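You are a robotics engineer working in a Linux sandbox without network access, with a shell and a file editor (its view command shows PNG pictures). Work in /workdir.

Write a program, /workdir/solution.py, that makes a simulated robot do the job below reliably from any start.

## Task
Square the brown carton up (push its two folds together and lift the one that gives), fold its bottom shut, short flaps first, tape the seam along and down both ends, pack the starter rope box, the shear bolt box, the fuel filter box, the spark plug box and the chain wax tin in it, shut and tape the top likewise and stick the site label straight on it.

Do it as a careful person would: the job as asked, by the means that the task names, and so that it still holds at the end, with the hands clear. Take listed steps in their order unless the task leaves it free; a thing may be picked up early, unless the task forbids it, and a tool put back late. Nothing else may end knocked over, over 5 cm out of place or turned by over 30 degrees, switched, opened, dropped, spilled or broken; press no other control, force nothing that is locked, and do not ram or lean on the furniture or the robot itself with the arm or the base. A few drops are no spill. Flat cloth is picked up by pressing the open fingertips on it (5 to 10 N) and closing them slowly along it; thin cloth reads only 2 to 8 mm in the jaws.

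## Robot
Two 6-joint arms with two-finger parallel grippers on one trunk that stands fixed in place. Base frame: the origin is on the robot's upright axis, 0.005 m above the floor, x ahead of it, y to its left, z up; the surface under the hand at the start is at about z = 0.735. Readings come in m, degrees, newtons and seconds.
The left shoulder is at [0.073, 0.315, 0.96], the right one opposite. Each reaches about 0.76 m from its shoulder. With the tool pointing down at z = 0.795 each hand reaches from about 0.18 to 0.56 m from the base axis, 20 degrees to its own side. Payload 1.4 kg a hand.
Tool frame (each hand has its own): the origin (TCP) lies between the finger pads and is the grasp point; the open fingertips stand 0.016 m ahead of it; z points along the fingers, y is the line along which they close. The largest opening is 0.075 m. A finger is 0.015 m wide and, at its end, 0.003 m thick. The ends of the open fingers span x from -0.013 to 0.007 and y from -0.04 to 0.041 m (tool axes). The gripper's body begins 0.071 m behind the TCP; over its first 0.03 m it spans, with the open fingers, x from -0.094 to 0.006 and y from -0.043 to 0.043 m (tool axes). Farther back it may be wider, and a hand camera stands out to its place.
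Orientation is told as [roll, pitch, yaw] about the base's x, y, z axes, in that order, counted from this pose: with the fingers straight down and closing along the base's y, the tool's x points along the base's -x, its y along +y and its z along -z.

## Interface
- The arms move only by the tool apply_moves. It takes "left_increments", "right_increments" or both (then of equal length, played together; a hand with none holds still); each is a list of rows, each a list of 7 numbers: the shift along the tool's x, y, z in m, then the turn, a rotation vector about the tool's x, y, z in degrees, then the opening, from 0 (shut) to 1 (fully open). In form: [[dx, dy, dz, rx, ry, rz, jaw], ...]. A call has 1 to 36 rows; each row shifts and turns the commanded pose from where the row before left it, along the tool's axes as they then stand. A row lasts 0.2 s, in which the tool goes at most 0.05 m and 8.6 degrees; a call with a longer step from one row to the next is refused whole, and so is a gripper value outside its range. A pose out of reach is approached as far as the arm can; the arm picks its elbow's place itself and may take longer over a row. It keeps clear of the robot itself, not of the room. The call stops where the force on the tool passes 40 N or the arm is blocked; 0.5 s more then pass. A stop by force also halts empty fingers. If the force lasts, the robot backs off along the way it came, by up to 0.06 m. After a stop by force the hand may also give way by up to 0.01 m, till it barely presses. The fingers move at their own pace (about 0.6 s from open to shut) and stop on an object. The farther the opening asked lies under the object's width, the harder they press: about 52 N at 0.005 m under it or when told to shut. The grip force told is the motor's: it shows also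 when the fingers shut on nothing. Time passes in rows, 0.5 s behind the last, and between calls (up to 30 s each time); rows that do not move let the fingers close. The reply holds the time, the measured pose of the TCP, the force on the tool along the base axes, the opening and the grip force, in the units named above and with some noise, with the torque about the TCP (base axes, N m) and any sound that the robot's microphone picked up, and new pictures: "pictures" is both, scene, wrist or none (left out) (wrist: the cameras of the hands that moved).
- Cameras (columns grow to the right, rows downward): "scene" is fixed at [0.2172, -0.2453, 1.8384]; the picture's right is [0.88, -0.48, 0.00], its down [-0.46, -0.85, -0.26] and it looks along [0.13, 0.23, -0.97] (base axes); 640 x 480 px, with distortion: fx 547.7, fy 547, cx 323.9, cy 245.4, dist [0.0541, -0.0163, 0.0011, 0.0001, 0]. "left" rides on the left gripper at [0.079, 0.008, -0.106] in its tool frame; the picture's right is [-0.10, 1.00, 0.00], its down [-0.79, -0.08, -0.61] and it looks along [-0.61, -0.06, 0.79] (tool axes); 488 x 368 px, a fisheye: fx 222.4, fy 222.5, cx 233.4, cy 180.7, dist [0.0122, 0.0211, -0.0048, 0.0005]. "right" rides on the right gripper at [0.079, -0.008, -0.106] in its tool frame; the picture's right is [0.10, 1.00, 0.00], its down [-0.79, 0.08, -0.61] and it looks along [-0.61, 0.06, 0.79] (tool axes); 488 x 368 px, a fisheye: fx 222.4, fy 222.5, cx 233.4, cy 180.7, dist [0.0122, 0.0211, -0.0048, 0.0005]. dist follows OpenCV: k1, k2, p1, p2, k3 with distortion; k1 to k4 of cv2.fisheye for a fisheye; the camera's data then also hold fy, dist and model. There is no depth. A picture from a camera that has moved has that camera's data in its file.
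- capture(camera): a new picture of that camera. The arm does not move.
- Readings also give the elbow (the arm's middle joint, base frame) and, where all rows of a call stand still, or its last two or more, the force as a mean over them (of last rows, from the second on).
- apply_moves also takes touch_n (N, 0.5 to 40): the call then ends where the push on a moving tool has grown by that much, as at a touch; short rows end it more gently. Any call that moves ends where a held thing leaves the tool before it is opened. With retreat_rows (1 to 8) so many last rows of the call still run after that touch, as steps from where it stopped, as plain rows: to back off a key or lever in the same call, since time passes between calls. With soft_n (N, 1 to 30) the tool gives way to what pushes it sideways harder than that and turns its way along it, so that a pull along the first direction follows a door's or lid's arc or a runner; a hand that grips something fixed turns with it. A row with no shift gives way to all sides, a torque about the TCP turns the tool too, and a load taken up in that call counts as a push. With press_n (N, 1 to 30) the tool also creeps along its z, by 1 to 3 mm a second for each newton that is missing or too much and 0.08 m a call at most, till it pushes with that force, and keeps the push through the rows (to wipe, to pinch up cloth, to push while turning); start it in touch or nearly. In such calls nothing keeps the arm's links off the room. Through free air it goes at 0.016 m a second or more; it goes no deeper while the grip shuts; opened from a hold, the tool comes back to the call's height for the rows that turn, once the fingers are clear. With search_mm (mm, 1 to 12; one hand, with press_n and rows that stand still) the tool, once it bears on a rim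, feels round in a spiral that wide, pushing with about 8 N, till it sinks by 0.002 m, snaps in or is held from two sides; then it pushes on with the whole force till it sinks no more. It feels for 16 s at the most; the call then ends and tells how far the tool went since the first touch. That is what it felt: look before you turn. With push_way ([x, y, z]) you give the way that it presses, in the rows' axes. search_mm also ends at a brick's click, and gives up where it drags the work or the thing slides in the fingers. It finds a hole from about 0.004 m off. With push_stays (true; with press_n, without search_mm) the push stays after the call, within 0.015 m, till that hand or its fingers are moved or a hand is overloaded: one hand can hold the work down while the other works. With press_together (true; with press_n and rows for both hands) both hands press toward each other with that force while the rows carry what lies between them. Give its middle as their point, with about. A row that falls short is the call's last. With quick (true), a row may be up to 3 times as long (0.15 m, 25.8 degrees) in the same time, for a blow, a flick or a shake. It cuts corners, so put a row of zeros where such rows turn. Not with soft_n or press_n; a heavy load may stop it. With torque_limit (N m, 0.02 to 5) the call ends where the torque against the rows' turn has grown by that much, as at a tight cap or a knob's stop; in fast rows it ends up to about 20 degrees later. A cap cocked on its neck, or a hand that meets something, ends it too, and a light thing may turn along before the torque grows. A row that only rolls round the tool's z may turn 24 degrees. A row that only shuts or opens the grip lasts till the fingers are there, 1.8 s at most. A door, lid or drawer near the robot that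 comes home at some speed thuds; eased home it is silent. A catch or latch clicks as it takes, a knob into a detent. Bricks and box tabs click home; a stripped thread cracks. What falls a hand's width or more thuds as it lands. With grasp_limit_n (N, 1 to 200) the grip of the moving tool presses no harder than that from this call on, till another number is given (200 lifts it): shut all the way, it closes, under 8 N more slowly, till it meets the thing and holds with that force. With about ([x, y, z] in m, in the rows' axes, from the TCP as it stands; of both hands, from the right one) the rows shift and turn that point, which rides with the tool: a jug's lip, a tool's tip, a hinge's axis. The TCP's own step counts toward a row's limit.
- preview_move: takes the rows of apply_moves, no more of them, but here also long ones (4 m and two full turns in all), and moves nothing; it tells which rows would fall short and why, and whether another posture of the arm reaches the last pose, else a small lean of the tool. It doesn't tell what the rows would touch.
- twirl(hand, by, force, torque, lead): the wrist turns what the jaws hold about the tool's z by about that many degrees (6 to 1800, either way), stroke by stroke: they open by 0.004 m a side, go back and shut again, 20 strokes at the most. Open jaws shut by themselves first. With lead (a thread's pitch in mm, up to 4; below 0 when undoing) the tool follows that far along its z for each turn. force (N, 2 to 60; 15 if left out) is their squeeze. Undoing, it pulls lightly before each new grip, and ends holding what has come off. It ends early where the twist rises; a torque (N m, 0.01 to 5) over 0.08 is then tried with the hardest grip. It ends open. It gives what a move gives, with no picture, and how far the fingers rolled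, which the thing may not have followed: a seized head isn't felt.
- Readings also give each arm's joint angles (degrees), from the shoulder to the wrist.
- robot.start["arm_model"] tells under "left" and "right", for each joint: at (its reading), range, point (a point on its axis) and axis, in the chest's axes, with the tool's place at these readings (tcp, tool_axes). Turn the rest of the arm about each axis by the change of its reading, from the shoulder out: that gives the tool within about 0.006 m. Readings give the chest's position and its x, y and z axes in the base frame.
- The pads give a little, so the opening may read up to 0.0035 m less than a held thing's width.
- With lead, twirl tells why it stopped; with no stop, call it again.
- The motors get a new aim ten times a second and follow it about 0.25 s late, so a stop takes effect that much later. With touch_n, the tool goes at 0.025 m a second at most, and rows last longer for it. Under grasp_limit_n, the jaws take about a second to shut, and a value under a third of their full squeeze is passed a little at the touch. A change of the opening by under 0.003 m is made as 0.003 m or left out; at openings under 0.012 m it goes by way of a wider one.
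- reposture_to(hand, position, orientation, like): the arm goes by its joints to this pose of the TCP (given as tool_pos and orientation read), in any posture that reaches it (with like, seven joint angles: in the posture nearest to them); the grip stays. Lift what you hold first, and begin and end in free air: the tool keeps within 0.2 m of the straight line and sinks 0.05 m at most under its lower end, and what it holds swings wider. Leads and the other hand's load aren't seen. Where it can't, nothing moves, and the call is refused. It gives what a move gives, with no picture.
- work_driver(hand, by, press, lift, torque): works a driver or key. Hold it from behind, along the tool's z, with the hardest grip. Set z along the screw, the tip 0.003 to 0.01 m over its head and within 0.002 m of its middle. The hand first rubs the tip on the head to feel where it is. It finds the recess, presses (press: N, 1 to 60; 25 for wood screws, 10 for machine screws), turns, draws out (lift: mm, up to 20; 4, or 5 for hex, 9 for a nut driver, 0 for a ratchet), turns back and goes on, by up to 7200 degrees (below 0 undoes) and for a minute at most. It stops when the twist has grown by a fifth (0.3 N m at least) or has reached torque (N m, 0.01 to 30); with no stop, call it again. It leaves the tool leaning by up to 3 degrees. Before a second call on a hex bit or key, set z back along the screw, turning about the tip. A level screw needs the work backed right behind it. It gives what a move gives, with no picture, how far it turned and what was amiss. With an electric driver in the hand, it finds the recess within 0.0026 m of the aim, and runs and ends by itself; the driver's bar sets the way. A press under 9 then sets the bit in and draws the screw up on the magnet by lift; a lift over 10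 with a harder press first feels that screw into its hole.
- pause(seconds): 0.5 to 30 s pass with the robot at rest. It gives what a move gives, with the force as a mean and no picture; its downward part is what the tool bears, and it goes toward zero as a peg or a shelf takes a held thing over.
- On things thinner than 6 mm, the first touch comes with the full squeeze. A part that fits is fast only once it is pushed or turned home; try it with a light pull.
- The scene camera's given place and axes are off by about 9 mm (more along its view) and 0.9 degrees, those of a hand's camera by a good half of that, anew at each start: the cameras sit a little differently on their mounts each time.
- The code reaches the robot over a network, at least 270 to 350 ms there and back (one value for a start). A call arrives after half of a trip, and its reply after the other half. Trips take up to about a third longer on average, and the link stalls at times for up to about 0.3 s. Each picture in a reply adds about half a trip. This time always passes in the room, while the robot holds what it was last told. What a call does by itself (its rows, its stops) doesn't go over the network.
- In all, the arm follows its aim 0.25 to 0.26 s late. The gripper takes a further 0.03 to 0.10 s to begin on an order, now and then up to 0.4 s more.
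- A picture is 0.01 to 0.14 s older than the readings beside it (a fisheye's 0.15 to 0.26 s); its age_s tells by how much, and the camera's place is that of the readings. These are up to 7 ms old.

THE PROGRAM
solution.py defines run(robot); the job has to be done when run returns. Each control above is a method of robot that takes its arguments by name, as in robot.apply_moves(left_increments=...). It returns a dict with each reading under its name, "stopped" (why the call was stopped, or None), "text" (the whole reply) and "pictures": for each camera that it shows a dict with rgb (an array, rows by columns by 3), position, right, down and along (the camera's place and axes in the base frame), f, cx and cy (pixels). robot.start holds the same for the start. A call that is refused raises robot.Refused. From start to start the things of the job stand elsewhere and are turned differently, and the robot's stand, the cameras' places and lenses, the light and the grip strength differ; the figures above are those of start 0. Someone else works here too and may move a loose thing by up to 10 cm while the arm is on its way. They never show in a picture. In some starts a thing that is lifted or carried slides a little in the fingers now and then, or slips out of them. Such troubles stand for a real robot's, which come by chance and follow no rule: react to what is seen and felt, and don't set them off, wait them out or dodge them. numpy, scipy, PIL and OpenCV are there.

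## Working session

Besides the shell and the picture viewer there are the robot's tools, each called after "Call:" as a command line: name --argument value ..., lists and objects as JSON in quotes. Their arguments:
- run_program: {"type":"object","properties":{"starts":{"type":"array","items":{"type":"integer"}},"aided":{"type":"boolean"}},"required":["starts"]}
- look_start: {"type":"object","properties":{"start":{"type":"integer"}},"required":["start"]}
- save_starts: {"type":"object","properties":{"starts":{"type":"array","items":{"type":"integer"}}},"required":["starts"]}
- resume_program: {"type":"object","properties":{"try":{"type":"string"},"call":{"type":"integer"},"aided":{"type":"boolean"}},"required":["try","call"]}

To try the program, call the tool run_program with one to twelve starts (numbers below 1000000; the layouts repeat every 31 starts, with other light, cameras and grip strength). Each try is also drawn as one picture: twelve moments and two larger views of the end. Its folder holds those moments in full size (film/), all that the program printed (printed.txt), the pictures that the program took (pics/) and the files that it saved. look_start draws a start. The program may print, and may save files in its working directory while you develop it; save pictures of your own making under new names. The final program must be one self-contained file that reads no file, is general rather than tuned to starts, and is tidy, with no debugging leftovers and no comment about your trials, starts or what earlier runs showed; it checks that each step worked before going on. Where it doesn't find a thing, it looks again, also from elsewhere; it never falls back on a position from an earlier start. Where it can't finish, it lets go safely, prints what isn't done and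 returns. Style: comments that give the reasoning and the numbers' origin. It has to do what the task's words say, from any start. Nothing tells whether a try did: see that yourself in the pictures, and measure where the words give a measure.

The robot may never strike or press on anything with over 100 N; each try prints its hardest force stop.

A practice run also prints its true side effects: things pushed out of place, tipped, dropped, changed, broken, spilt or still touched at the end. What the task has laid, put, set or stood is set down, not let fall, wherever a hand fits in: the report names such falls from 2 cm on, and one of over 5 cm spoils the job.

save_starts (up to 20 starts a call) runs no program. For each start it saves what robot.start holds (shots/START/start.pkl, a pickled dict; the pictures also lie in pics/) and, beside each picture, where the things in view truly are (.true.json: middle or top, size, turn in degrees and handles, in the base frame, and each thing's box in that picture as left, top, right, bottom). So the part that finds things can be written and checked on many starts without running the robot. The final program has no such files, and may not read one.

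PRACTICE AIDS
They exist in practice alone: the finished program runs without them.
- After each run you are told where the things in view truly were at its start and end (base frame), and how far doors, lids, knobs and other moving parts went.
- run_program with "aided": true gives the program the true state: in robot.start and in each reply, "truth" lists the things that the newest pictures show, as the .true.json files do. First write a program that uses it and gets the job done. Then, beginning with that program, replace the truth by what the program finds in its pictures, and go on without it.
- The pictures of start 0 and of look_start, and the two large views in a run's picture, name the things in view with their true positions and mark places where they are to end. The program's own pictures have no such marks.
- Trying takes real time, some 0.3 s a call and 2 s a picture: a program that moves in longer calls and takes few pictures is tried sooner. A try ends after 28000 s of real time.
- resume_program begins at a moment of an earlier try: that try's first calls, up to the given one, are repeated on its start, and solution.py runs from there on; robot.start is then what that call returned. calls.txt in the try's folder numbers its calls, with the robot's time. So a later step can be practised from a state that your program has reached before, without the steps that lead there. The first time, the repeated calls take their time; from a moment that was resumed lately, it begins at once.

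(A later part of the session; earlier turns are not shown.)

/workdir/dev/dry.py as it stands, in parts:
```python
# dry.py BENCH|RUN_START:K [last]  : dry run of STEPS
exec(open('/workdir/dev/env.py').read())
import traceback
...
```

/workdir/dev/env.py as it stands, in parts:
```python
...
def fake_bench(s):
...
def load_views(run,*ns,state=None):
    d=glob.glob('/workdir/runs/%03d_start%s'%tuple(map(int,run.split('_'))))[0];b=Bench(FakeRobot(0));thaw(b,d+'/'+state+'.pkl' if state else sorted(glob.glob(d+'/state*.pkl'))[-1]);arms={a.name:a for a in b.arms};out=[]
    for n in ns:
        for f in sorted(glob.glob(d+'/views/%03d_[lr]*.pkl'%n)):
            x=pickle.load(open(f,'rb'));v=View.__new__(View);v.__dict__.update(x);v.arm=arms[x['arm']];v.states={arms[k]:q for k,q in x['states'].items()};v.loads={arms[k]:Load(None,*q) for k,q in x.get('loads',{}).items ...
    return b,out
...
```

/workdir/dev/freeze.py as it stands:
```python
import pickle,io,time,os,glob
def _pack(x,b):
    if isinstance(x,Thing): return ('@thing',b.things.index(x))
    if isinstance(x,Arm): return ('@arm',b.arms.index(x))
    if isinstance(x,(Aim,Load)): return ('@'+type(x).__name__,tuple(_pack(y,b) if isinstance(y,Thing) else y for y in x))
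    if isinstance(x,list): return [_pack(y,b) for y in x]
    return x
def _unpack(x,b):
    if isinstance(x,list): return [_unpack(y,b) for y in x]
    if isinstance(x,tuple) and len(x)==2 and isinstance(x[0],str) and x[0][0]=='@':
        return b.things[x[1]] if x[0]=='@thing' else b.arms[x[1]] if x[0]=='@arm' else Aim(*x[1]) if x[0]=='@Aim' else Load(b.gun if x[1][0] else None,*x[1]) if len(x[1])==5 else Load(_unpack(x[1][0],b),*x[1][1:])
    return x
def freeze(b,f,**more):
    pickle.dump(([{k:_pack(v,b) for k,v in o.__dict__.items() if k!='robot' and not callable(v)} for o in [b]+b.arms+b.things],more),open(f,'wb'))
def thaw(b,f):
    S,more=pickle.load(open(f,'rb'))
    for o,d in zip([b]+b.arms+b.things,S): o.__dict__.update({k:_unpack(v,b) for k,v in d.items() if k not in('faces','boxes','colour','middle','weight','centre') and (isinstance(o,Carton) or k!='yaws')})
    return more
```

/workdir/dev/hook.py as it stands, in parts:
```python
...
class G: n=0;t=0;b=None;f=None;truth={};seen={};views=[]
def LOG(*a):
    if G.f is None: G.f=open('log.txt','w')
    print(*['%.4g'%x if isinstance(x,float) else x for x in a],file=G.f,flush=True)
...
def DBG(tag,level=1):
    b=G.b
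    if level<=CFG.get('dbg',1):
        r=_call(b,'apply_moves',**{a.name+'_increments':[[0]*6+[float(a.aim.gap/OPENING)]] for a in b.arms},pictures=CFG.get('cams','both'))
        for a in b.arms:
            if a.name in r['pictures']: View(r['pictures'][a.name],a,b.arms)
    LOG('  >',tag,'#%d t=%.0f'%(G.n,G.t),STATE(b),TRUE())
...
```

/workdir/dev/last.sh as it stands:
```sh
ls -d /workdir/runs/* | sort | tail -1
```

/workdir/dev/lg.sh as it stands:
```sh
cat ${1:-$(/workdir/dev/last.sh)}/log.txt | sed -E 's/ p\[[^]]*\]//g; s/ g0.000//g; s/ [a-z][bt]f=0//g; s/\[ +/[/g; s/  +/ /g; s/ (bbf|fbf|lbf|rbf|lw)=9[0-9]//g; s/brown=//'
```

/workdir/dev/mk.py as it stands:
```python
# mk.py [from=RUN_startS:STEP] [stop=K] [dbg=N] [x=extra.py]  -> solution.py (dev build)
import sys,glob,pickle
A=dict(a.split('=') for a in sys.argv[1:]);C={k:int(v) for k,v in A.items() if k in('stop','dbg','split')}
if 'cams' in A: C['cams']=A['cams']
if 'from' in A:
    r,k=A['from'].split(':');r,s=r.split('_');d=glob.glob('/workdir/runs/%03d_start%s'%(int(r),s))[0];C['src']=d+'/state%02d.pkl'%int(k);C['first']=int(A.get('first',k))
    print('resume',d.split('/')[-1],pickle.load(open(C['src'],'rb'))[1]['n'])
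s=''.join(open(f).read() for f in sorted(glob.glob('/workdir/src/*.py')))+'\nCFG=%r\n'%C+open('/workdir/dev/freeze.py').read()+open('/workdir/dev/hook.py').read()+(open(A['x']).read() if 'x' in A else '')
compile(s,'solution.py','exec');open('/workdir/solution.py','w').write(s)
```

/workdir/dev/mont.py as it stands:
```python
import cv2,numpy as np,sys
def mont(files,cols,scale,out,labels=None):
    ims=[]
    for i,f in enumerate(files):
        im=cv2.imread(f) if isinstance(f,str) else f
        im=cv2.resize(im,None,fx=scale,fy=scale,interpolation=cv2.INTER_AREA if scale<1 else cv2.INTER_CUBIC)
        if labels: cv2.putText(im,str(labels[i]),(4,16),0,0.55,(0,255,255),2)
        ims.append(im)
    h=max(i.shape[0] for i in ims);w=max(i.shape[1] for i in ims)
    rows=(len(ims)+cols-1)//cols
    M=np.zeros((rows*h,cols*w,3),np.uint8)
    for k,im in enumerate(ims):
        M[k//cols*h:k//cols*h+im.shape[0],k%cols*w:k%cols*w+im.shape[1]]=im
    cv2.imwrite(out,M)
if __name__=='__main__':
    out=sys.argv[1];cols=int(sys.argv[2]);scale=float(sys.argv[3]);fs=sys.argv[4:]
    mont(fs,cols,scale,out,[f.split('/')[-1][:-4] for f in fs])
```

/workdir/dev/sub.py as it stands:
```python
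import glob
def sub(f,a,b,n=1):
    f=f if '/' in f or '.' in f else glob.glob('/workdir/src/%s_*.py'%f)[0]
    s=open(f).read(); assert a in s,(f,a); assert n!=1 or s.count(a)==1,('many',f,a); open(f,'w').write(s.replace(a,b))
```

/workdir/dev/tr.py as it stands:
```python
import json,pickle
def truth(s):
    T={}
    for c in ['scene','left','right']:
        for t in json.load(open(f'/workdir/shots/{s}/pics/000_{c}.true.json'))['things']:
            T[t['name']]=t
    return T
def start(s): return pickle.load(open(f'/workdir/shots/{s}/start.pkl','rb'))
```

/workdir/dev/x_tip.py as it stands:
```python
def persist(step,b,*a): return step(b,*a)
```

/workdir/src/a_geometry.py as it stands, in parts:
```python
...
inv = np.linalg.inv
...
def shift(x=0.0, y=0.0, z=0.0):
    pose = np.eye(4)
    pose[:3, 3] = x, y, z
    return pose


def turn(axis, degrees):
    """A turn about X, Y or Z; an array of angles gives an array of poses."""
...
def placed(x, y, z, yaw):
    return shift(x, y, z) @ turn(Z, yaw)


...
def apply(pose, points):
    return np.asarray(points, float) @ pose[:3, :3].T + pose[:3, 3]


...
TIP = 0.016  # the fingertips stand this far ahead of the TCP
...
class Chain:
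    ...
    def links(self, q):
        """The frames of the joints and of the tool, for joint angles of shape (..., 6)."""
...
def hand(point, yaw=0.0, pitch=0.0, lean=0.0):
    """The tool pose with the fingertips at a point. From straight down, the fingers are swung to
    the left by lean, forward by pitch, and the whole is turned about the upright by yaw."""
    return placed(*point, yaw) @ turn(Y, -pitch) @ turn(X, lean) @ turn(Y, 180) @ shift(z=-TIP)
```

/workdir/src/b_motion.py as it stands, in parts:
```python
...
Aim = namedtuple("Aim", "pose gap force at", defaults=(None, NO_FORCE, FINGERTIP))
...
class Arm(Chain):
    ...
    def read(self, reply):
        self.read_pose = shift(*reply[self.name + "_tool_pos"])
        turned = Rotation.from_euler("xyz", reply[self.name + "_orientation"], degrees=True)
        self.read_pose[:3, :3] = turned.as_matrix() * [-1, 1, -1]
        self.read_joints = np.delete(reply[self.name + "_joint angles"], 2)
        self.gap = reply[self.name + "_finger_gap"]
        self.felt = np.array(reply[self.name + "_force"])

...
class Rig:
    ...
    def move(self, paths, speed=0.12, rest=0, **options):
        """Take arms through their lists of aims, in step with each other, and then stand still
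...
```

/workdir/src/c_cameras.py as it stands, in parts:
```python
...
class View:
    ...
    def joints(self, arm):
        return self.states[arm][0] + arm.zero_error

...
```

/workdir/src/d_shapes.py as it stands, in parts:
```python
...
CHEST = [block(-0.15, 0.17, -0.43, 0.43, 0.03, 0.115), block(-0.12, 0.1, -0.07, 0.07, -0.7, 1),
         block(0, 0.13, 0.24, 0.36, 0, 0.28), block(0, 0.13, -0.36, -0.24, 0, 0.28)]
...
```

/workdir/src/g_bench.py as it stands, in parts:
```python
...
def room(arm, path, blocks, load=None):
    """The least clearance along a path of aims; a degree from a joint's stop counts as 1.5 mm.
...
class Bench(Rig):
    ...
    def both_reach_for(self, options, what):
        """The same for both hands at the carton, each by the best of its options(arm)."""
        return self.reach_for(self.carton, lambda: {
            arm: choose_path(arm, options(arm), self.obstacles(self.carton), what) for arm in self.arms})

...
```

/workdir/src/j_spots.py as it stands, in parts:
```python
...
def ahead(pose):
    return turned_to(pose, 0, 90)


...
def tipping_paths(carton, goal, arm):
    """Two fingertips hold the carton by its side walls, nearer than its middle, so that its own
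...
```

View /workdir/v/a.png

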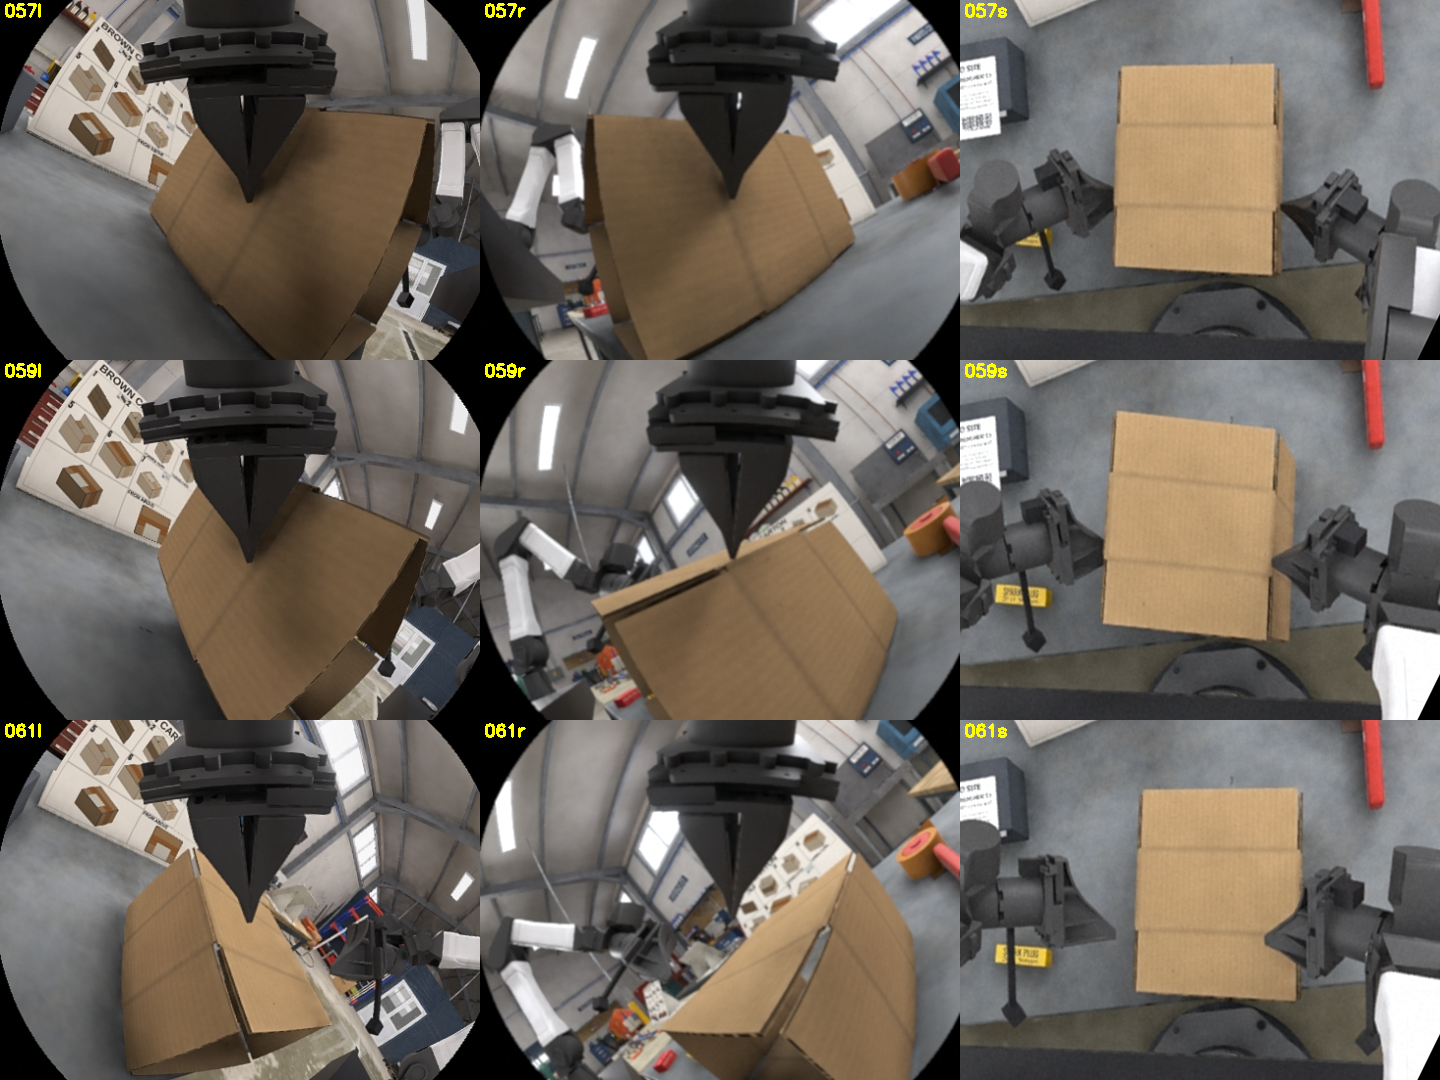

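```bash
cd /workdir; cat dev/x_mu.py; cat > /tmp/s.py <<'EOF'
exec(open('/workdir/dev/env.py').read())
b=fake_bench(0);arm=b.left
for lean,roll in ((55,90),(55,-90),(65,90),(65,-90),(75,0),(75,90)):
  A=hand(0*Z,0,0,-lean)@turn(Z,roll);print('lean',lean,'roll',roll,'cam y',apply(A,[.086,0,-.115])[1].round(3))
  for x,y,yaw in ((.36,0,0),(.36,-.1,0),(.36,.12,0),(.46,0,0),(.46,-.1,0),(.46,.12,0),(.4,0,20),(.4,0,-20)):
    out=[]
    for pitch in range(-30,100,15):
        path=[Aim(placed(x,y,0,yaw)@hand([dx,.114,z],0,pitch,-lean)@turn(Z,roll),0) for dx,z in ((-.03,.08),(0,.19))]
        out.append('/'.join('%3d'%max(-9,min(1e3*room(arm,[a],CHEST),30)) for a in path))
    print('  ',x,y,yaw,'\t',' '.join(out).replace(' -9','  .'))
EOF
python3 /tmp/s.py
```

```text
def mu(b):
    a=b.left;p=apply(b.carton.pose,[-.13,.04,.011]);R=Aim(hand(apply(b.carton.pose,[.12,.03,.012]),0,20,0),0)
    b.travel({b.right:off(R,.05*Z)});b.move({b.right:[R,R._replace(force=-12*Z)]},speed=.05)
    for lean in (12,24,36,48,0):
        row=[]
        for pitch in (-30,0,20,35,48):
            def path(yaw,s):
                H=lambda z:placed(*p+z*Z,yaw)@turn(X,s*lean)@hand([0,0,0],0,pitch)
                return [Aim(H(.04),0),Aim(H(.007*abs(sin(pitch))),0)]
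            P=rate([(abs(y+45)/2e4,path(y,s)) for y in range(-150,100,15) for s in (1,-1)],lambda P:room(a,P,b.obstacles(b.carton)+b.other_arm(a))-.005).option
            if not P: row.append('  --');continue
            b.travel({a:P[0]});d=P[1].pose[:3,2]*[1,1,0];d=unit(np.cross(d,Z)) if norm(d)>.1 else X
            b.move({a:[P[1],P[1]._replace(force=-8*Z)]},speed=.05);t=a.tip
            b.move({a:[P[1]._replace(force=-8*Z+7*d)]},speed=.05,rest=2);row.append('%4.0f'%((a.tip-t)@d*1e3))
            b.move({a:[P[1]._replace(force=-2*Z),P[0]]})
        LOG(lean,*row)

def extra(b):
    rng=np.random.default_rng(1);a=b.right;out=[]
    for yaw,pitch in ((-75,45),(-20,15)):
      b.travel({a:Aim(hand([.42,-.3,.2],40,30,0),0),b.left:Aim(hand([.42,0,.17],yaw,pitch,0),0)});home=shift(z=-.74)@a.command;n=len(out)+110
      while len(out)<n:
        T=hand([rng.uniform(.28,.5),rng.uniform(0,.15),rng.uniform(.05,.35)],rng.uniform(-20,110),rng.uniform(0,70),rng.uniform(-20,40))
        P=np.array([between(home,T,s) for s in np.r_[0,np.linspace(.4,1,36)]]);q,m=a.joints_for(P)
        if m.min()<2 or distance_to(CHEST,arm_balls(a.links(q),0)).min()<0: continue
        r=b.robot.preview_move(right_increments=[[*change_of(x,y).tolist(),0] for x,y in zip(P,P[1:])]);out.append((P[1:],r['text'],b.left.read_joints))
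    pickle.dump(out,open('self.pkl','wb'))
    mu(b)
lean 55 roll 90 cam y 0.157
   0.36 0 0 	  30/ 15  30/ 30  30/ 30  30/ 30  21/ 30   0/ 30   ./  1   ./  .   ./  .
   0.36 -0.1 0 	  30/ 30  30/ 30  30/ 30  30/ 30  30/ 30  25/ 30   ./ 29   ./ 15   ./  .
   0.36 0.12 0 	  16/  .  19/  1  13/ 16   8/ 12   3/  8   ./  6   ./  9   ./  .   ./  .
   0.46 0 0 	  22/  .  30/ 18  30/ 30  30/ 30  30/ 30  30/ 30  13/ 30   ./ 27   ./  .
   0.46 -0.1 0 	  30/  .  30/ 30  30/ 30  30/ 30  30/ 30  30/ 30  17/ 30   ./ 30   ./  .
   0.46 0.12 0 	   ./  .  19/  .  21/ 13  18/ 20  16/ 19  17/ 19  20/ 23   ./ 30   ./  .
   0.4 0 20 	  30/ 30  30/ 30  30/ 30  24/ 30  -2/ 30   ./ 15   ./  .   ./  .   ./  .
   0.4 0 -20 	   ./  .   7/  .  15/  2  12/ 14  10/ 13  10/ 14  15/ 18   8/ 28   ./  .
lean 55 roll -90 cam y 0.058
   0.36 0 0 	  30/ 24  30/ 30  30/ 30  30/ 30  30/ 30  26/ 30   ./ 28   ./ 16   ./  .
   0.36 -0.1 0 	   ./  .   ./  .   ./  .   ./  .   ./  2   7/ 10   ./ 19   ./ 12   ./  .
   0.36 0.12 0 	  24/  .  30/ 10  30/ 28  30/ 30  30/ 30  30/ 30  23/ 25  -6/ 17   ./  .
   0.46 0 0 	  30/  .  30/ 28  30/ 30  30/ 30  30/ 30  30/ 30  30/ 30   ./ 30   ./  3
   0.46 -0.1 0 	   0/  3   ./  1   ./  2   2/  5   7/ 10  14/ 16  22/ 23   ./ 30   ./  8
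   0.46 0.12 0 	   0/  .  24/  .  30/ 16  30/ 30  30/ 30  30/ 30  28/ 30  23/ 25   ./  8
   0.4 0 20 	   ./  .   ./  .   ./  .   ./  .   ./  .   ./  2   ./  0   ./  .   ./  .
   0.4 0 -20 	   ./  .  12/  .  30/  5  30/ 30  30/ 30  30/ 30  27/ 28  21/ 23   ./ 13
lean 65 roll 90 cam y 0.155
   0.36 0 0 	  29/ 24  30/ 30  30/ 30  30/ 30  22/ 30  11/ 29   ./ 12   ./  3   ./  .
   0.36 -0.1 0 	  30/ 30  30/ 30  30/ 30  30/ 30  30/ 30   8/ 30   ./ 27   ./  8   ./  .
   0.36 0.12 0 	   9/  .   2/  .   ./  .   ./  .   ./  .   ./  .   ./  .   ./  .   ./  .
   0.46 0 0 	  30/  .  30/ 28  30/ 30  30/ 30  30/ 30  30/ 30  14/ 30   ./ 28   ./  .
   0.46 -0.1 0 	  29/ 29  30/ 30  30/ 30  30/ 30  30/ 30  30/ 30  10/ 30   ./ 26   ./  .
   0.46 0.12 0 	   ./  .  10/  .   3/  1   ./  0   ./  .   ./  .   ./  .   5/ 12   ./  .
   0.4 0 20 	  30/ 30  30/ 30  27/ 30  16/ 30  -4/ 27   ./  1   ./  .   ./  .   ./  .
   0.4 0 -20 	   ./  .   ./  .   ./  .   ./  .   ./  .   ./  .   ./  .   ./  5   ./  .
lean 65 roll -90 cam y 0.082
   0.36 0 0 	  26/ 30  27/ 30  26/ 30  27/ 30  26/ 30  28/ 30   0/ 30   ./ 19   ./  .
   0.36 -0.1 0 	   ./  .   ./  .   ./  .   ./  .   ./  .   5/  8   ./ 18   ./ 12   ./  .
   0.36 0.12 0 	  21/  .  27/  5  26/ 19  27/ 30  26/ 30  25/ 24  16/ 15   5/  7   ./  0
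   0.46 0 0 	  26/  8  27/ 30  26/ 30  27/ 30  26/ 30  28/ 30  28/ 30   5/ 30   ./ 11
   0.46 -0.1 0 	   ./  .   ./  .   ./  .   ./  .   3/  6  12/ 13  21/ 22   1/ 30   ./ 14
   0.46 0.12 0 	   ./  .  15/  .  26/  6  27/ 27  26/ 29  23/ 23  16/ 17   9/ 11   ./  8
   0.4 0 20 	   ./  .   ./  .   ./  .   ./  .   ./  .   ./  1   ./ 14   ./  .   ./  .
   0.4 0 -20 	   ./  .   2/  .  22/  .  27/ 14  26/ 29  22/ 22  15/ 15   8/  9   ./  6
lean 75 roll 0 cam y 0.127
   0.36 0 0 	  17/ 17  18/ 18  19/ 19  20/ 20  21/ 21  22/ 22   1/ 23   ./ 23   ./  2
   0.36 -0.1 0 	  21/ 20  27/ 26  30/ 30  30/ 30  30/ 30  13/ 30   ./ 30   ./ 27   ./  7
   0.36 0.12 0 	   2/  .  11/  .  21/  .  28/  0  23/  7  19/ 10   1/  7   ./  .   ./  .
   0.46 0 0 	  18/  3  18/ 18  19/ 19  20/ 20  21/ 20  21/ 21   1/ 22   ./ 22   ./ 22
   0.46 -0.1 0 	  18/ 17  23/ 22  28/ 27  30/ 30  30/ 30  22/ 30   1/ 30   ./ 30   ./ 25
   0.46 0.12 0 	   ./  .   ./  .   1/  .  16/  .  19/  3  14/ 14   1/  8   ./  3   ./  .
   0.4 0 20 	  27/ 25  27/ 30  12/ 30   7/ 30   ./ 30   ./ 28   ./ 21   ./ 15   ./  .
   0.4 0 -20 	   ./  .   ./  .   ./  .   ./  .  13/  .  15/  .   1/  4   ./  .   ./  .
lean 75 roll 90 cam y 0.149
   0.36 0 0 	  16/ 16  11/ 18   9/ 20  11/ 22  16/ 24  12/ 26   ./ 21   ./  6   ./  .
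   0.36 -0.1 0 	  16/ 22  11/ 29   9/ 30  11/ 30  13/ 30   ./ 30   ./ 27   ./  2   ./  .
   0.36 0.12 0 	   ./  .   ./  .   ./  .   ./  .   ./  .   ./  .   ./  .   ./  .  11/  .
   0.46 0 0 	  16/  5  11/ 18   9/ 19  11/ 21  16/ 22  24/ 24  16/ 25   ./ 26   ./  .
   0.46 -0.1 0 	  16/ 19  11/ 24   9/ 30  11/ 30  16/ 30  24/ 30   3/ 30   ./ 24   ./  3
   0.46 0.12 0 	   ./  .   ./  .   ./  .   ./  .   ./  .   ./  .   ./  .   ./  .   ./  .
   0.4 0 20 	  16/ 29  11/ 30   9/ 30   0/ 29   ./ 20   ./  0   ./  .   ./  .   ./  .
   0.4 0 -20 	   ./  .   ./  .   ./  .   ./  .   ./  .   ./  .   ./  .   ./  .   ./  .
```

```bash
cd /workdir; grep -lE '^(12|24) ' runs/*/log.txt | while read f; do echo $f; grep -E '^(0|12|24|36|48) ' $f; done
```

```text
runs/051_start6/log.txt
0   -0   -0    4    2    0    0
12   -1    1    2   -0    0   -1
24   -1    2   -0   -1   -1   -0
runs/053_start6/log.txt
12   20    8   20    5   46
24   22   24   13   18   50
36   28   10   12   32   31
48   --   29   26   32   32
0    9   45    3    2    1
runs/058_start20/log.txt
12 [array([-5.8, -6.8,  0.5]), array([357.9,  -9.7,  31.3])] |l e[-7  2 -3] 1d F[0 5 9] g0 |r e[-10   6  -3] 2d F[ -1 -12   2] g0
24 [array([-11.9,   2.7,   1.5]), array([348.9, -14.2,  33.8])] |l e[ 3  8 -2] 2d F[ 0 13 17] g0 |r e[-14  15  -1] 5d F[ -1 -21   3] g0
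= long flaps at rest 49, call 102
```

```bash
cd /workdir; python3 - <<'EOF'
import sys;sys.path.insert(0,'/workdir/dev')
from sub import sub
sub('j','''    for first, last, lean in itertools.product((60, 45, 30), (-18, -5, 10), (50, 56, 44)):
        yield (78 + last - first) / 1e4 + abs(lean - 50) / 3000, [
            Aim(tip @ hand(0 * Z, 0, np.interp(angle, [0, 80], [first, last]), -arm.side * lean), 0,''',
'''    for first, less, roll in itertools.product((42, 28, 14), (50, 25, 0), (90, 72, 55)):
        yield (50 - less) / 2e4 + (90 - roll) / 5000, [
            Aim(tip @ hand(0 * Z, 0, first - less * angle / 90, -arm.side * 54) @ turn(Z, -arm.side * roll), 0,''')
sub('j','(0, 0, 7, 0)','(0, 0, 6, 0)');sub('j','0.02, 7, 0)','0.02, 6, 0)');sub('j','0.002, 7, 0)','0.002, 6, 0)')
EOF
python3 dev/mk.py from=85_0:2 stop=3 dbg=1 split=2 x=dev/x_tip.py
```

```text
resume 085_start0 51
```

Call:
resume_program --try "085_start0" --call 51 --aided true

```text
start 0: the program ran to its end; ended at 214 s after 21 calls; force stops 0; side effects: none; picture: runs/087_start0/film.png
truly, at the start (base frame, m): starter rope box middle [0.285, 0.084, 0.747], turned 69.0 degrees; brown carton inside top [0.428, 0.096, 0.814], turned -97.0 degrees; shear bolt box middle [0.244, 0.434, 0.75], turned -151.0 degrees; fuel filter box middle [0.38, 0.435, 0.754], turned -156.0 degrees; spark plug box middle [0.293, 0.236, 0.748], turned -94.0 degrees; chain wax tin middle [0.37, -0.466, 0.753], turned -73.0 degrees; site label middle [0.487, 0.297, 0.81], turned -84.0 degrees; red tape gun middle [0.451, -0.296, 0.764], turned 11.0 degrees; brown carton right wall middle [0.45, -0.094, 0.739], turned to 2.0 degrees (shut 90.0, open 0.0); brown carton right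 bottom flap middle [0.366, -0.083, 0.739], turned to -0.0 degrees (shut 90.0, open 0.0); brown carton right top flap middle [0.535, -0.103, 0.739], turned to -0.0 degrees (shut 90.0, open 0.0); brown carton back wall middle [0.455, -0.058, 0.746], turned to 178.0 degrees (shut 90.0, open 0.0); brown carton back bottom flap middle [0.366, -0.048, 0.746], turned to 0.0 degrees (shut 90.0, open 0.0); brown carton back top flap middle [0.543, -0.069, 0.746], turned to 0.0 degrees (shut 90.0, open 0.0)
truly, at the end (base frame, m): brown carton middle [0.365, -0.098, 0.737], turned -86.0 degrees; starter rope box middle [0.493, 0.448, 0.747], turned 18.0 degrees; shear bolt box middle [0.244, 0.434, 0.75], turned -151.0 degrees; fuel filter box middle [0.38, 0.435, 0.754], turned -156.0 degrees; spark plug box middle [0.293, 0.236, 0.748], turned -94.0 degrees; chain wax tin middle [0.37, -0.466, 0.753], turned -73.0 degrees; site label middle [0.487, 0.297, 0.81], turned -84.0 degrees; brown carton back bottom flap middle [0.279, -0.143, 0.886], turned to 0.0 degrees (shut 90.0, open 0.0); brown carton back wall middle [0.368, -0.137, 0.886], turned to 105.0 degrees (shut 90.0, open 0.0); brown carton right bottom flap middle [0.289, -0.235, 0.811], turned to 0.0 degrees (shut 90.0, open 0.0); brown carton left bottom flap middle [0.274, -0.012, 0.812], turned to -0.0 degrees (shut 90.0, open 0.0); brown carton left wall middle [0.359, -0.006, 0.812], turned to 75.0 degrees (shut 90.0, open 0.0); brown carton right wall middle [0.374, -0.229, 0.811], turned to 75.0 degrees (shut 90.0, open 0.0); brown carton back top flap middle [0.456, -0.131, 0.886], turned to 0.0 degrees (shut 90.0, open 0.0); brown carton left top flap middle [0.444, -0.001, 0.812], turned to -0.0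 degrees (shut 90.0, open 0.0); brown carton right top flap middle [0.458, -0.224, 0.811], turned to -0.0 degrees (shut 90.0, open 0.0)
truly, parts that move: brown carton right wall turns from 90 (shut) to 0 (open) degrees: 2 at the start, 2 to 101.7 on the way, 75 at the end; brown carton right bottom flap turns from 90 (shut) to 0 (open) degrees: -0 at the start, -0 to -0 on the way, 0 at the end; brown carton right top flap turns from 90 (shut) to 0 (open) degrees: -0 at the start, -0 to -0 on the way, -0 at the end; brown carton back wall turns from 90 (shut) to 0 (open) degrees: 178 at the start, 78.3 to 178 on the way, 105 at the end; brown carton back bottom flap turns from 90 (shut) to 0 (open) degrees: 0 at the start, 0 to 0 on the way, 0 at the end; brown carton back top flap turns from 90 (shut) to 0 (open) degrees: 0 at the start, 0 to 0 on the way, 0 at the end; brown carton left wall turns from 90 (shut) to 0 (open) degrees: 87.1 at the start, 75 to 101.7 on the way, 75 at the end; brown carton left bottom flap turns from 90 (shut) to 0 (open) degrees: -0 at the start, -0 to -0 on the way, -0 at the end
FAIL the carton did not tip over
```

```bash
cd /workdir; sh dev/lg.sh; python3 dev/vw.py 87_0 57,59,61,63,65,67 0 lr 380 1
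```

```text
== 2 stand it on end #51 t=0 cpu=0
 fit #53 carton [0.365 -0.076] [-91 86 1 -1 3 0] m0.68 1411 d[3 1 0] lw=87 [0.37, -0.072] -91
 > 2/16 #55 t=177 |l e[1 1 0] 0d F[-1 1 1] g0 |r e[-2 2 0] 1d F[0 -1 2] g0 lw=87
 > 4/16 #57 t=180 |l e[3 1 2] 1d F[0 8 -3] g0 |r e[-4 1 -1] 1d F[-1 -7 2] g0 [0.368, -0.081] -93
 > 6/16 #59 t=184 |l e[-2 -3 5] 2d F[2 3 -2] g0 |r e[-2 5 5] 1d F[1 -2 -2] g0 lw=100 [0.358, -0.099] -89
 > 8/16 #61 t=187 |l e[-3 -9 14] 4d F[0 0 -3] g0 |r e[-7 9 7] 3d F[0 0 -2] g0 lw=87 [0.357, -0.099] -89
 > 10/16 #63 t=190 |l e[-2 -8 14] 4d F[0 0 -2] g0 |r e[-7 10 9] 3d F[-1 1 -1] g0 lw=87 [0.357, -0.099] -89
 > 12/16 #65 t=194 |l e[-2 -9 12] 4d F[-2 0 1] g0 |r e[-7 12 8] 4d F[-3 1 1] g0 lw=87 [0.357, -0.099] -89
 > 14/16 #67 t=197 |l e[-4 1 -2] 0d F[0 -1 1] g0 |r e[0 4 10] 2d F[-2 1 4] g0 lw=84
 > 16/16 #69 t=201 |l e[-1 1 2] 0d F[0 -1 -2] g0 |r e[1 2 2] 1d F[0 0 -1] g0 lw=75
 fit #71 carton [0.358 -0.117] [-87 74 0 0 1 1] m0.72 1719 d[-7 -41 5] lw=75 [0.365, -0.098] -86
 FAILED #71 the carton did not tip over
tip_over:1828 <- stand_up:2233 <- persist:2393 <- run:2378
 > fail #72 t=213 |l e[0 2 0] 0d F[0 0 -1] g0 |r e[0 0 0] 0d F[2 0 2] g0 lw=75 [0.365, -0.098] -86
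```

View /workdir/v/a.png

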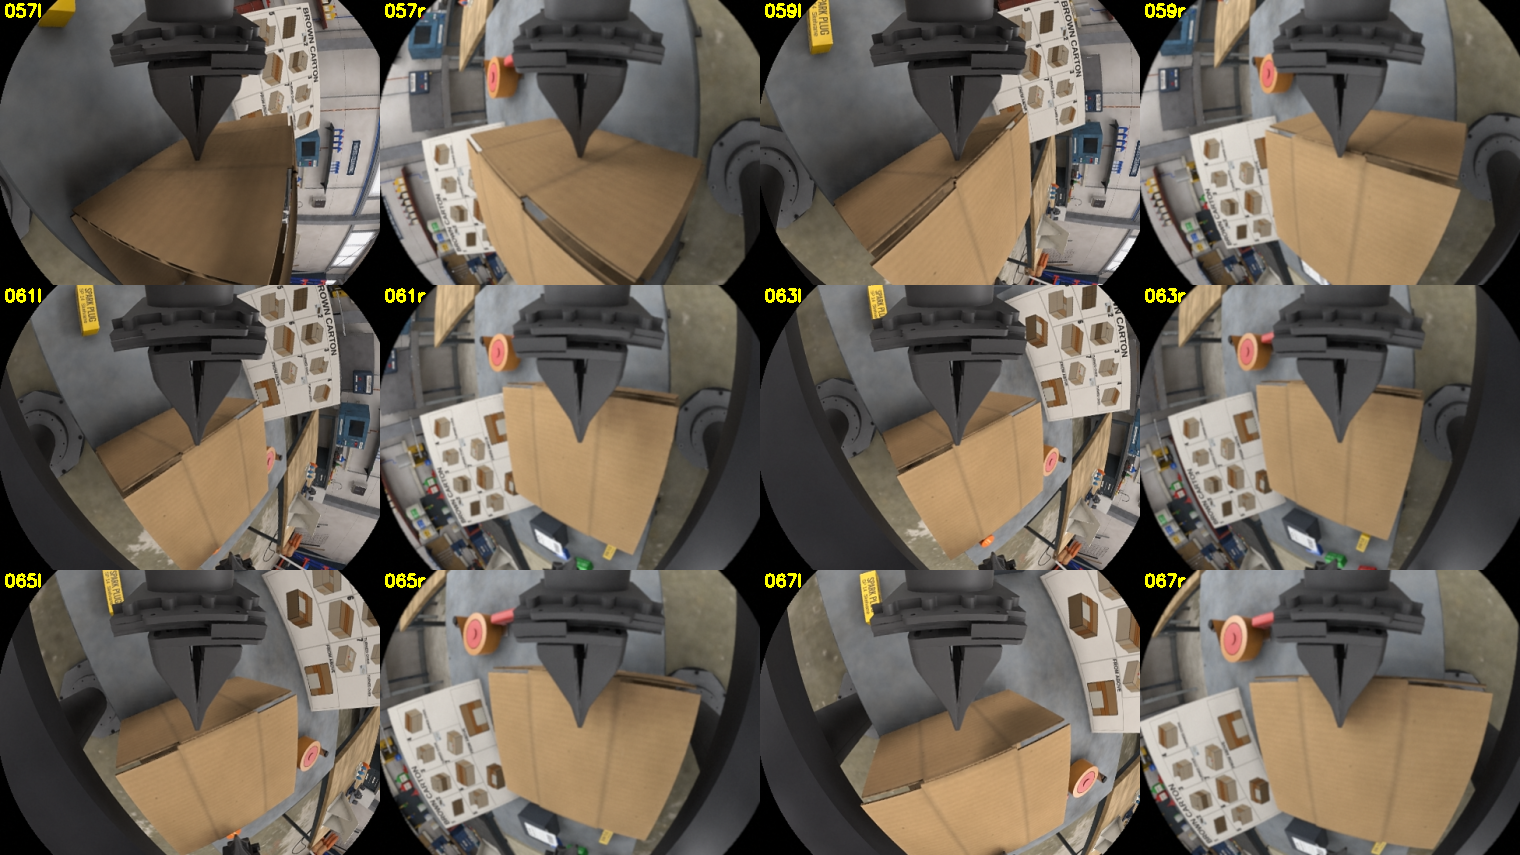

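```bash
cd /workdir; cat > dev/x_tip2.py <<'EOF'
def extra(b):
    c=b.carton
    P=b.both_reach_for(lambda arm: tipping_paths(c, ahead(c.pose), arm), "tip")
    b.move({a:p[:4] for a,p in P.items()},speed=.08)
    for z in (0,.005,.01,.015,.02,.03,.04,.05):
        b.move({a:[p[3]._replace(pose=shift(z=z)@p[3].pose)] for a,p in P.items()},speed=.03)
        DBG('z%.3f'%z);LOG('     ',[(n,t['centre']) for n,t in G.seen.items() if n in('left wall','right wall','left bottom flap')],b.left.tip,b.right.tip)
EOF
python3 dev/mk.py from=85_0:2 stop=2 dbg=1 cams=wrist x=dev/x_tip2.py
```

```text
resume 085_start0 51
```

Call:
resume_program --try "085_start0" --call 51 --aided true

```text
start 0: the program ran to its end; ended at 196 s after 19 calls; force stops 0; side effects: sp carton right is still touched; sp carton left is still touched; picture: runs/088_start0/film.png
truly, at the start (base frame, m): starter rope box middle [0.285, 0.084, 0.747], turned 69.0 degrees; brown carton inside top [0.428, 0.096, 0.814], turned -97.0 degrees; shear bolt box middle [0.244, 0.434, 0.75], turned -151.0 degrees; fuel filter box middle [0.38, 0.435, 0.754], turned -156.0 degrees; spark plug box middle [0.293, 0.236, 0.748], turned -94.0 degrees; chain wax tin middle [0.37, -0.466, 0.753], turned -73.0 degrees; site label middle [0.487, 0.297, 0.81], turned -84.0 degrees; red tape gun middle [0.451, -0.296, 0.764], turned 11.0 degrees; brown carton right wall middle [0.45, -0.094, 0.739], turned to 2.0 degrees (shut 90.0, open 0.0); brown carton right bottom flap middle [0.366, -0.083, 0.739], turned to -0.0 degrees (shut 90.0, open 0.0); brown carton right top flap middle [0.535, -0.103, 0.739], turned to -0.0 degrees (shut 90.0, open 0.0); brown carton back wall middle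 [0.455, -0.058, 0.746], turned to 178.0 degrees (shut 90.0, open 0.0); brown carton back bottom flap middle [0.366, -0.048, 0.746], turned to 0.0 degrees (shut 90.0, open 0.0); brown carton back top flap middle [0.543, -0.069, 0.746], turned to 0.0 degrees (shut 90.0, open 0.0)
truly, at the end (base frame, m): brown carton middle [0.364, -0.092, 0.737], turned -91.0 degrees; starter rope box middle [0.493, 0.448, 0.747], turned 18.0 degrees; shear bolt box middle [0.244, 0.434, 0.75], turned -151.0 degrees; fuel filter box middle [0.38, 0.435, 0.754], turned -156.0 degrees; spark plug box middle [0.293, 0.236, 0.748], turned -94.0 degrees; chain wax tin middle [0.37, -0.466, 0.753], turned -73.0 degrees; site label middle [0.487, 0.297, 0.81], turned -84.0 degrees; brown carton left wall middle [0.365, 0.03, 0.814], turned to 98.2 degrees (shut 90.0, open 0.0); brown carton right wall middle [0.363, -0.193, 0.813], turned to 98.2 degrees (shut 90.0, open 0.0); brown carton left bottom flap middle [0.28, 0.031, 0.814], turned to -0.0 degrees (shut 90.0, open 0.0); brown carton right bottom flap middle [0.278, -0.192, 0.813], turned to 0.0 degrees (shut 90.0, open 0.0); brown carton left top flap middle [0.45, 0.029, 0.814], turned to -0.0 degrees (shut 90.0, open 0.0); brown carton back wall middle [0.364, -0.071, 0.889], turned to 81.8 degrees (shut 90.0, open 0.0); brown carton right top flap middle [0.448, -0.194, 0.813], turned to -0.0 degrees (shut 90.0, open 0.0); brown carton back bottom flap middle [0.275, -0.07, 0.889], turned to 0.0 degrees (shut 90.0, open 0.0); brown carton back top flap middle [0.453, -0.072, 0.889], turned to -0.0 degrees (shut 90.0, open 0.0)
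truly, parts that move: brown carton right wall turns from 90 (shut) to 0 (open) degrees: 2 at the start, 2 to 98.2 on the way, 98.2 at the end; brown carton right bottom flap turns from 90 (shut) to 0 (open) degrees: -0 at the start, -0 to -0 on the way, 0 at the end; brown carton right top flap turns from 90 (shut) to 0 (open) degrees: -0 at the start, -0 to -0 on the way, -0 at the end; brown carton back wall turns from 90 (shut) to 0 (open) degrees: 178 at the start, 81.8 to 178 on the way, 81.8 at the end; brown carton back bottom flap turns from 90 (shut) to 0 (open) degrees: 0 at the start, 0 to 0 on the way, 0 at the end; brown carton back top flap turns from 90 (shut) to 0 (open) degrees: 0 at the start, 0 to 0 on the way, -0 at the end; brown carton left wall turns from 90 (shut) to 0 (open) degrees: 87.1 at the start, 87.1 to 98.2 on the way, 98.2 at the end; brown carton left bottom flap turns from 90 (shut) to 0 (open) degrees: -0 at the start, -0 to -0 on the way, -0 at the end
```

```bash
cd /workdir; sh dev/lg.sh
```

```text
 fit #53 carton [0.365 -0.076] [-92 87 1 -1 3 1] m0.70 1373 d[3 1 -1] lw=87 [0.37, -0.072] -91
 > z0.000 #56 t=178 |l e[4 2 3] 1d F[1 8 -3] g0 |r e[-4 2 -1] 1d F[-1 -7 1] g0 [0.368, -0.08] -93
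 [('left wall', [0.374, 0.036, 0.814]), ('right wall', [0.362, -0.187, 0.814]), ('left bottom flap', [0.289, 0.041, 0.814])] [0.342 0.043 0.075] [0.327 -0.189 0.085]
 > z0.005 #58 t=180 |l e[1 2 0] 0d F[2 7 -3] g0 |r e[-4 2 0] 1d F[0 -6 -2] g0 [0.368, -0.081] -93
 [('left wall', [0.374, 0.036, 0.813]), ('right wall', [0.363, -0.187, 0.814]), ('left bottom flap', [0.289, 0.04, 0.813])] [0.339 0.043 0.077] [0.327 -0.189 0.09 ]
 > z0.010 #60 t=182 |l e[-1 2 -1] 1d F[2 5 -4] g0 |r e[-3 2 0] 1d F[0 -6 -1] g0 [0.367, -0.084] -92
 [('left wall', [0.372, 0.036, 0.813]), ('right wall', [0.363, -0.187, 0.814]), ('left bottom flap', [0.288, 0.04, 0.813])] [0.337 0.044 0.08 ] [0.328 -0.188 0.096]
 > z0.015 #62 t=185 |l e[-2 2 -1] 1d F[1 6 -2] g0 |r e[-3 2 0] 1d F[1 -6 -1] g0 [0.367, -0.084] -92
 [('left wall', [0.371, 0.036, 0.813]), ('right wall', [0.363, -0.188, 0.814]), ('left bottom flap', [0.287, 0.039, 0.813])] [0.337 0.044 0.086] [0.328 -0.189 0.101]
 > z0.020 #64 t=187 |l e[-2 2 -2] 1d F[2 6 -3] g0 |r e[-3 2 0] 1d F[1 -7 -1] g0 [0.366, -0.086] -92
 [('left wall', [0.37, 0.035, 0.813]), ('right wall', [0.363, -0.189, 0.813]), ('left bottom flap', [0.285, 0.038, 0.813])] [0.336 0.043 0.09 ] [0.328 -0.189 0.106]
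 > z0.030 #66 t=190 |l e[-2 2 -2] 1d F[1 6 -3] g0 |r e[-2 2 1] 1d F[0 -6 -2] g0 [0.366, -0.088] -92
 [('left wall', [0.369, 0.034, 0.813]), ('right wall', [0.363, -0.19, 0.813]), ('left bottom flap', [0.284, 0.036, 0.813])] [0.336 0.043 0.1 ] [0.329 -0.189 0.116]
 > z0.040 #68 t=193 |l e[-3 1 -1] 1d F[1 6 -4] g0 |r e[1 1 2] 1d F[1 -5 -1] g0 [0.364, -0.09] -91
 [('left wall', [0.365, 0.032, 0.813]), ('right wall', [0.363, -0.192, 0.813]), ('left bottom flap', [0.28, 0.033, 0.813])] [0.336 0.042 0.11 ] [0.332 -0.189 0.128]
 > z0.050 #70 t=195 |l e[-3 1 -2] 1d F[1 5 -4] g0 |r e[1 1 2] 1d F[0 -5 -2] g0 [0.364, -0.092] -91
 [('left wall', [0.365, 0.03, 0.814]), ('right wall', [0.363, -0.193, 0.813]), ('left bottom flap', [0.28, 0.031, 0.814])] [0.335 0.042 0.12 ] [0.332 -0.19 0.138]
== END #70 t=195
```

```bash
cd /workdir; cat > dev/x_tip2.py <<'EOF'
def extra(b):
  c=b.carton
  for t,ln,gap in ((-22,0,0),(0,0,0),(20,0,0),(44,0,0),(35,0,0),(20,0,.02),(0,35,0)):
    def paths(arm):
        for psi in range(-180,180,10):
            A=turn(Y,-psi)@hand(0*Z,0,0,-arm.side*(90-ln))@shift(z=TIP)@turn(Y,t)@shift(z=-TIP)
            at=lambda out,z,F=0:Aim(ahead(c.pose)@shift(-.02,arm.side*(.116+out),.079+z-.003*arm.side)@A,gap,-arm.side*F*ahead(c.pose)[:3,1])
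            yield 0,[at(.04,.03),at(.015,0),at(0,0),at(0,0,4),at(0,.02,4),at(0,0,4),at(0,0,8),at(0,.02,8),at(0,0,8),at(0,0),at(.04,.03)]
    try: P=b.both_reach_for(paths,"tip")
    except Failed: continue
    out=[]
    for sl in (slice(0,5),slice(5,8),slice(8,99)):
        b.move({a:p[sl] for a,p in P.items()},speed=.04,pictures='scene');out.append([int(G.seen[n]['centre'][2]*1e3)-814 for n in('left wall','right wall') if n in G.seen]+[int(G.seen['back wall']['centre'][2]*1e3)-891,int(G.seen['back wall']['now'])])
    LOG('TEST',t,ln,gap,out,[round(float(apply(inv(ahead(c.pose))@P[a][2].pose,[.086,0,-.115])[1]),2) for a in b.arms])
EOF
python3 dev/mk.py from=85_0:2 stop=2 dbg=1 cams=wrist x=dev/x_tip2.py
```

```text
resume 085_start0 51
```

Call:
resume_program --try "085_start0" --call 51 --aided true

```text
start 0: the program ran to its end; ended at 223 s after 17 calls; force stops 0; side effects: none; picture: runs/089_start0/film.png
truly, at the start (base frame, m): starter rope box middle [0.285, 0.084, 0.747], turned 69.0 degrees; brown carton inside top [0.428, 0.096, 0.814], turned -97.0 degrees; shear bolt box middle [0.244, 0.434, 0.75], turned -151.0 degrees; fuel filter box middle [0.38, 0.435, 0.754], turned -156.0 degrees; spark plug box middle [0.293, 0.236, 0.748], turned -94.0 degrees; chain wax tin middle [0.37, -0.466, 0.753], turned -73.0 degrees; site label middle [0.487, 0.297, 0.81], turned -84.0 degrees; red tape gun middle [0.451, -0.296, 0.764], turned 11.0 degrees; brown carton right wall middle [0.45, -0.094, 0.739], turned to 2.0 degrees (shut 90.0, open 0.0); brown carton right bottom flap middle [0.366, -0.083, 0.739], turned to -0.0 degrees (shut 90.0, open 0.0); brown carton right top flap middle [0.535, -0.103, 0.739], turned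 to -0.0 degrees (shut 90.0, open 0.0); brown carton back wall middle [0.455, -0.058, 0.746], turned to 178.0 degrees (shut 90.0, open 0.0); brown carton back bottom flap middle [0.366, -0.048, 0.746], turned to 0.0 degrees (shut 90.0, open 0.0); brown carton back top flap middle [0.543, -0.069, 0.746], turned to 0.0 degrees (shut 90.0, open 0.0)
truly, at the end (base frame, m): starter rope box middle [0.493, 0.448, 0.747], turned 18.0 degrees; fuel filter box middle [0.38, 0.435, 0.754], turned -156.0 degrees; spark plug box middle [0.293, 0.236, 0.748], turned -94.0 degrees; chain wax tin middle [0.37, -0.466, 0.753], turned -73.0 degrees; site label middle [0.487, 0.297, 0.81], turned -84.0 degrees; brown carton right wall middle [0.365, -0.223, 0.814], turned to 87.1 degrees (shut 90.0, open 0.0); brown carton left wall middle [0.368, 0.001, 0.814], turned to 87.1 degrees (shut 90.0, open 0.0); brown carton left bottom flap middle [0.283, 0.002, 0.814], turned to -0.0 degrees (shut 90.0, open 0.0); brown carton right bottom flap middle [0.28, -0.222, 0.813], turned to 0.0 degrees (shut 90.0, open 0.0); brown carton right top flap middle [0.45, -0.224, 0.813], turned to -0.0 degrees (shut 90.0, open 0.0); brown carton left top flap middle [0.453, 0.0, 0.814], turned to -0.0 degrees (shut 90.0, open 0.0); brown carton back wall middle [0.367, -0.115, 0.89], turned to 92.9 degrees (shut 90.0, open 0.0); brown carton back bottom flap middle [0.278, -0.114, 0.89], turned to 0.0 degrees (shut 90.0, open 0.0); brown carton back top flap middle [0.455, -0.116, 0.89], turned to -0.0 degrees (shut 90.0, open 0.0); brown carton front bottom flap middle [0.278, -0.106, 0.737], turned to 0.7 degrees (shut 90.0, open 0.0); label feeder middle [0.513, 0.3, 0.773], turned -84.0 degrees
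truly, parts that move: brown carton right wall turns from 90 (shut) to 0 (open) degrees: 2 at the start, 2 to 108.1 on the way, 87.1 at the end; brown carton right bottom flap turns from 90 (shut) to 0 (open) degrees: -0 at the start, -0 to -0 on the way, 0 at the end; brown carton right top flap turns from 90 (shut) to 0 (open) degrees: -0 at the start, -0 to -0 on the way, -0 at the end; brown carton back wall turns from 90 (shut) to 0 (open) degrees: 178 at the start, 71.9 to 178 on the way, 92.9 at the end; brown carton back bottom flap turns from 90 (shut) to 0 (open) degrees: 0 at the start, 0 to 0 on the way, 0 at the end; brown carton back top flap turns from 90 (shut) to 0 (open) degrees: 0 at the start, 0 to 0 on the way, -0 at the end; brown carton left wall turns from 90 (shut) to 0 (open) degrees: 87.1 at the start, 87.1 to 108.1 on the way, 87.1 at the end; brown carton left bottom flap turns from 90 (shut) to 0 (open) degrees: -0 at the start, -0 to -0 on the way, -0 at the end
```

```bash
cd /workdir; sh dev/lg.sh | grep -v fit
```

```text
TEST -22 0 0 [[17, 0, 8, 84], [19, -2, 6, 71], [0, 0, -1, 92]] [0.21, -0.21]
 FAILED #56 there is no room to tip
 FAILED #56 there is no room to tip
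 FAILED #58 the carton is not where the hands expect it
TEST 35 0 0 [[0, 0, -1, 92], [0, 3, 1, 92], [0, 0, -1, 92]] [0.27, -0.27]
 FAILED #63 there is no room to tip
TEST 0 35 0 [[0, 0, -1, 91], [1, 0, 0, 89], [0, 0, -1, 92]] [0.22, -0.22]
== END #68 t=223
```

```bash
cd /workdir; cat > /tmp/s.py <<'EOF'
exec(open('/workdir/dev/env.py').read())
b,V=load_views('88_0',56,62,66,state='state99')
for v in V:
    T=v.arm.links(v.joints(v.arm))[-1];n=T[:3,:3].T@(turn(Z,-2)[:3,1]*-v.arm.side);print(v.n,v.arm.name,'pitch',np.degrees(np.arctan2(n[0],n[2])).round(),'lean',np.degrees(np.arcsin(n[1])).round())
ims=[cv2.resize(v.rgb[150:260,160:300,::-1],None,fx=5,fy=5,interpolation=cv2.INTER_CUBIC) for v in V[2:4]]
cv2.imwrite('v/a.png',np.uint8(255*(np.hstack(ims)/255.)**.55))
EOF
python3 /tmp/s.py
```

```text
56 left pitch 35.0 lean -10.0
56 right pitch 35.0 lean -0.0
62 left pitch 35.0 lean -10.0
62 right pitch 35.0 lean -0.0
66 left pitch 35.0 lean -10.0
66 right pitch 35.0 lean -0.0
```

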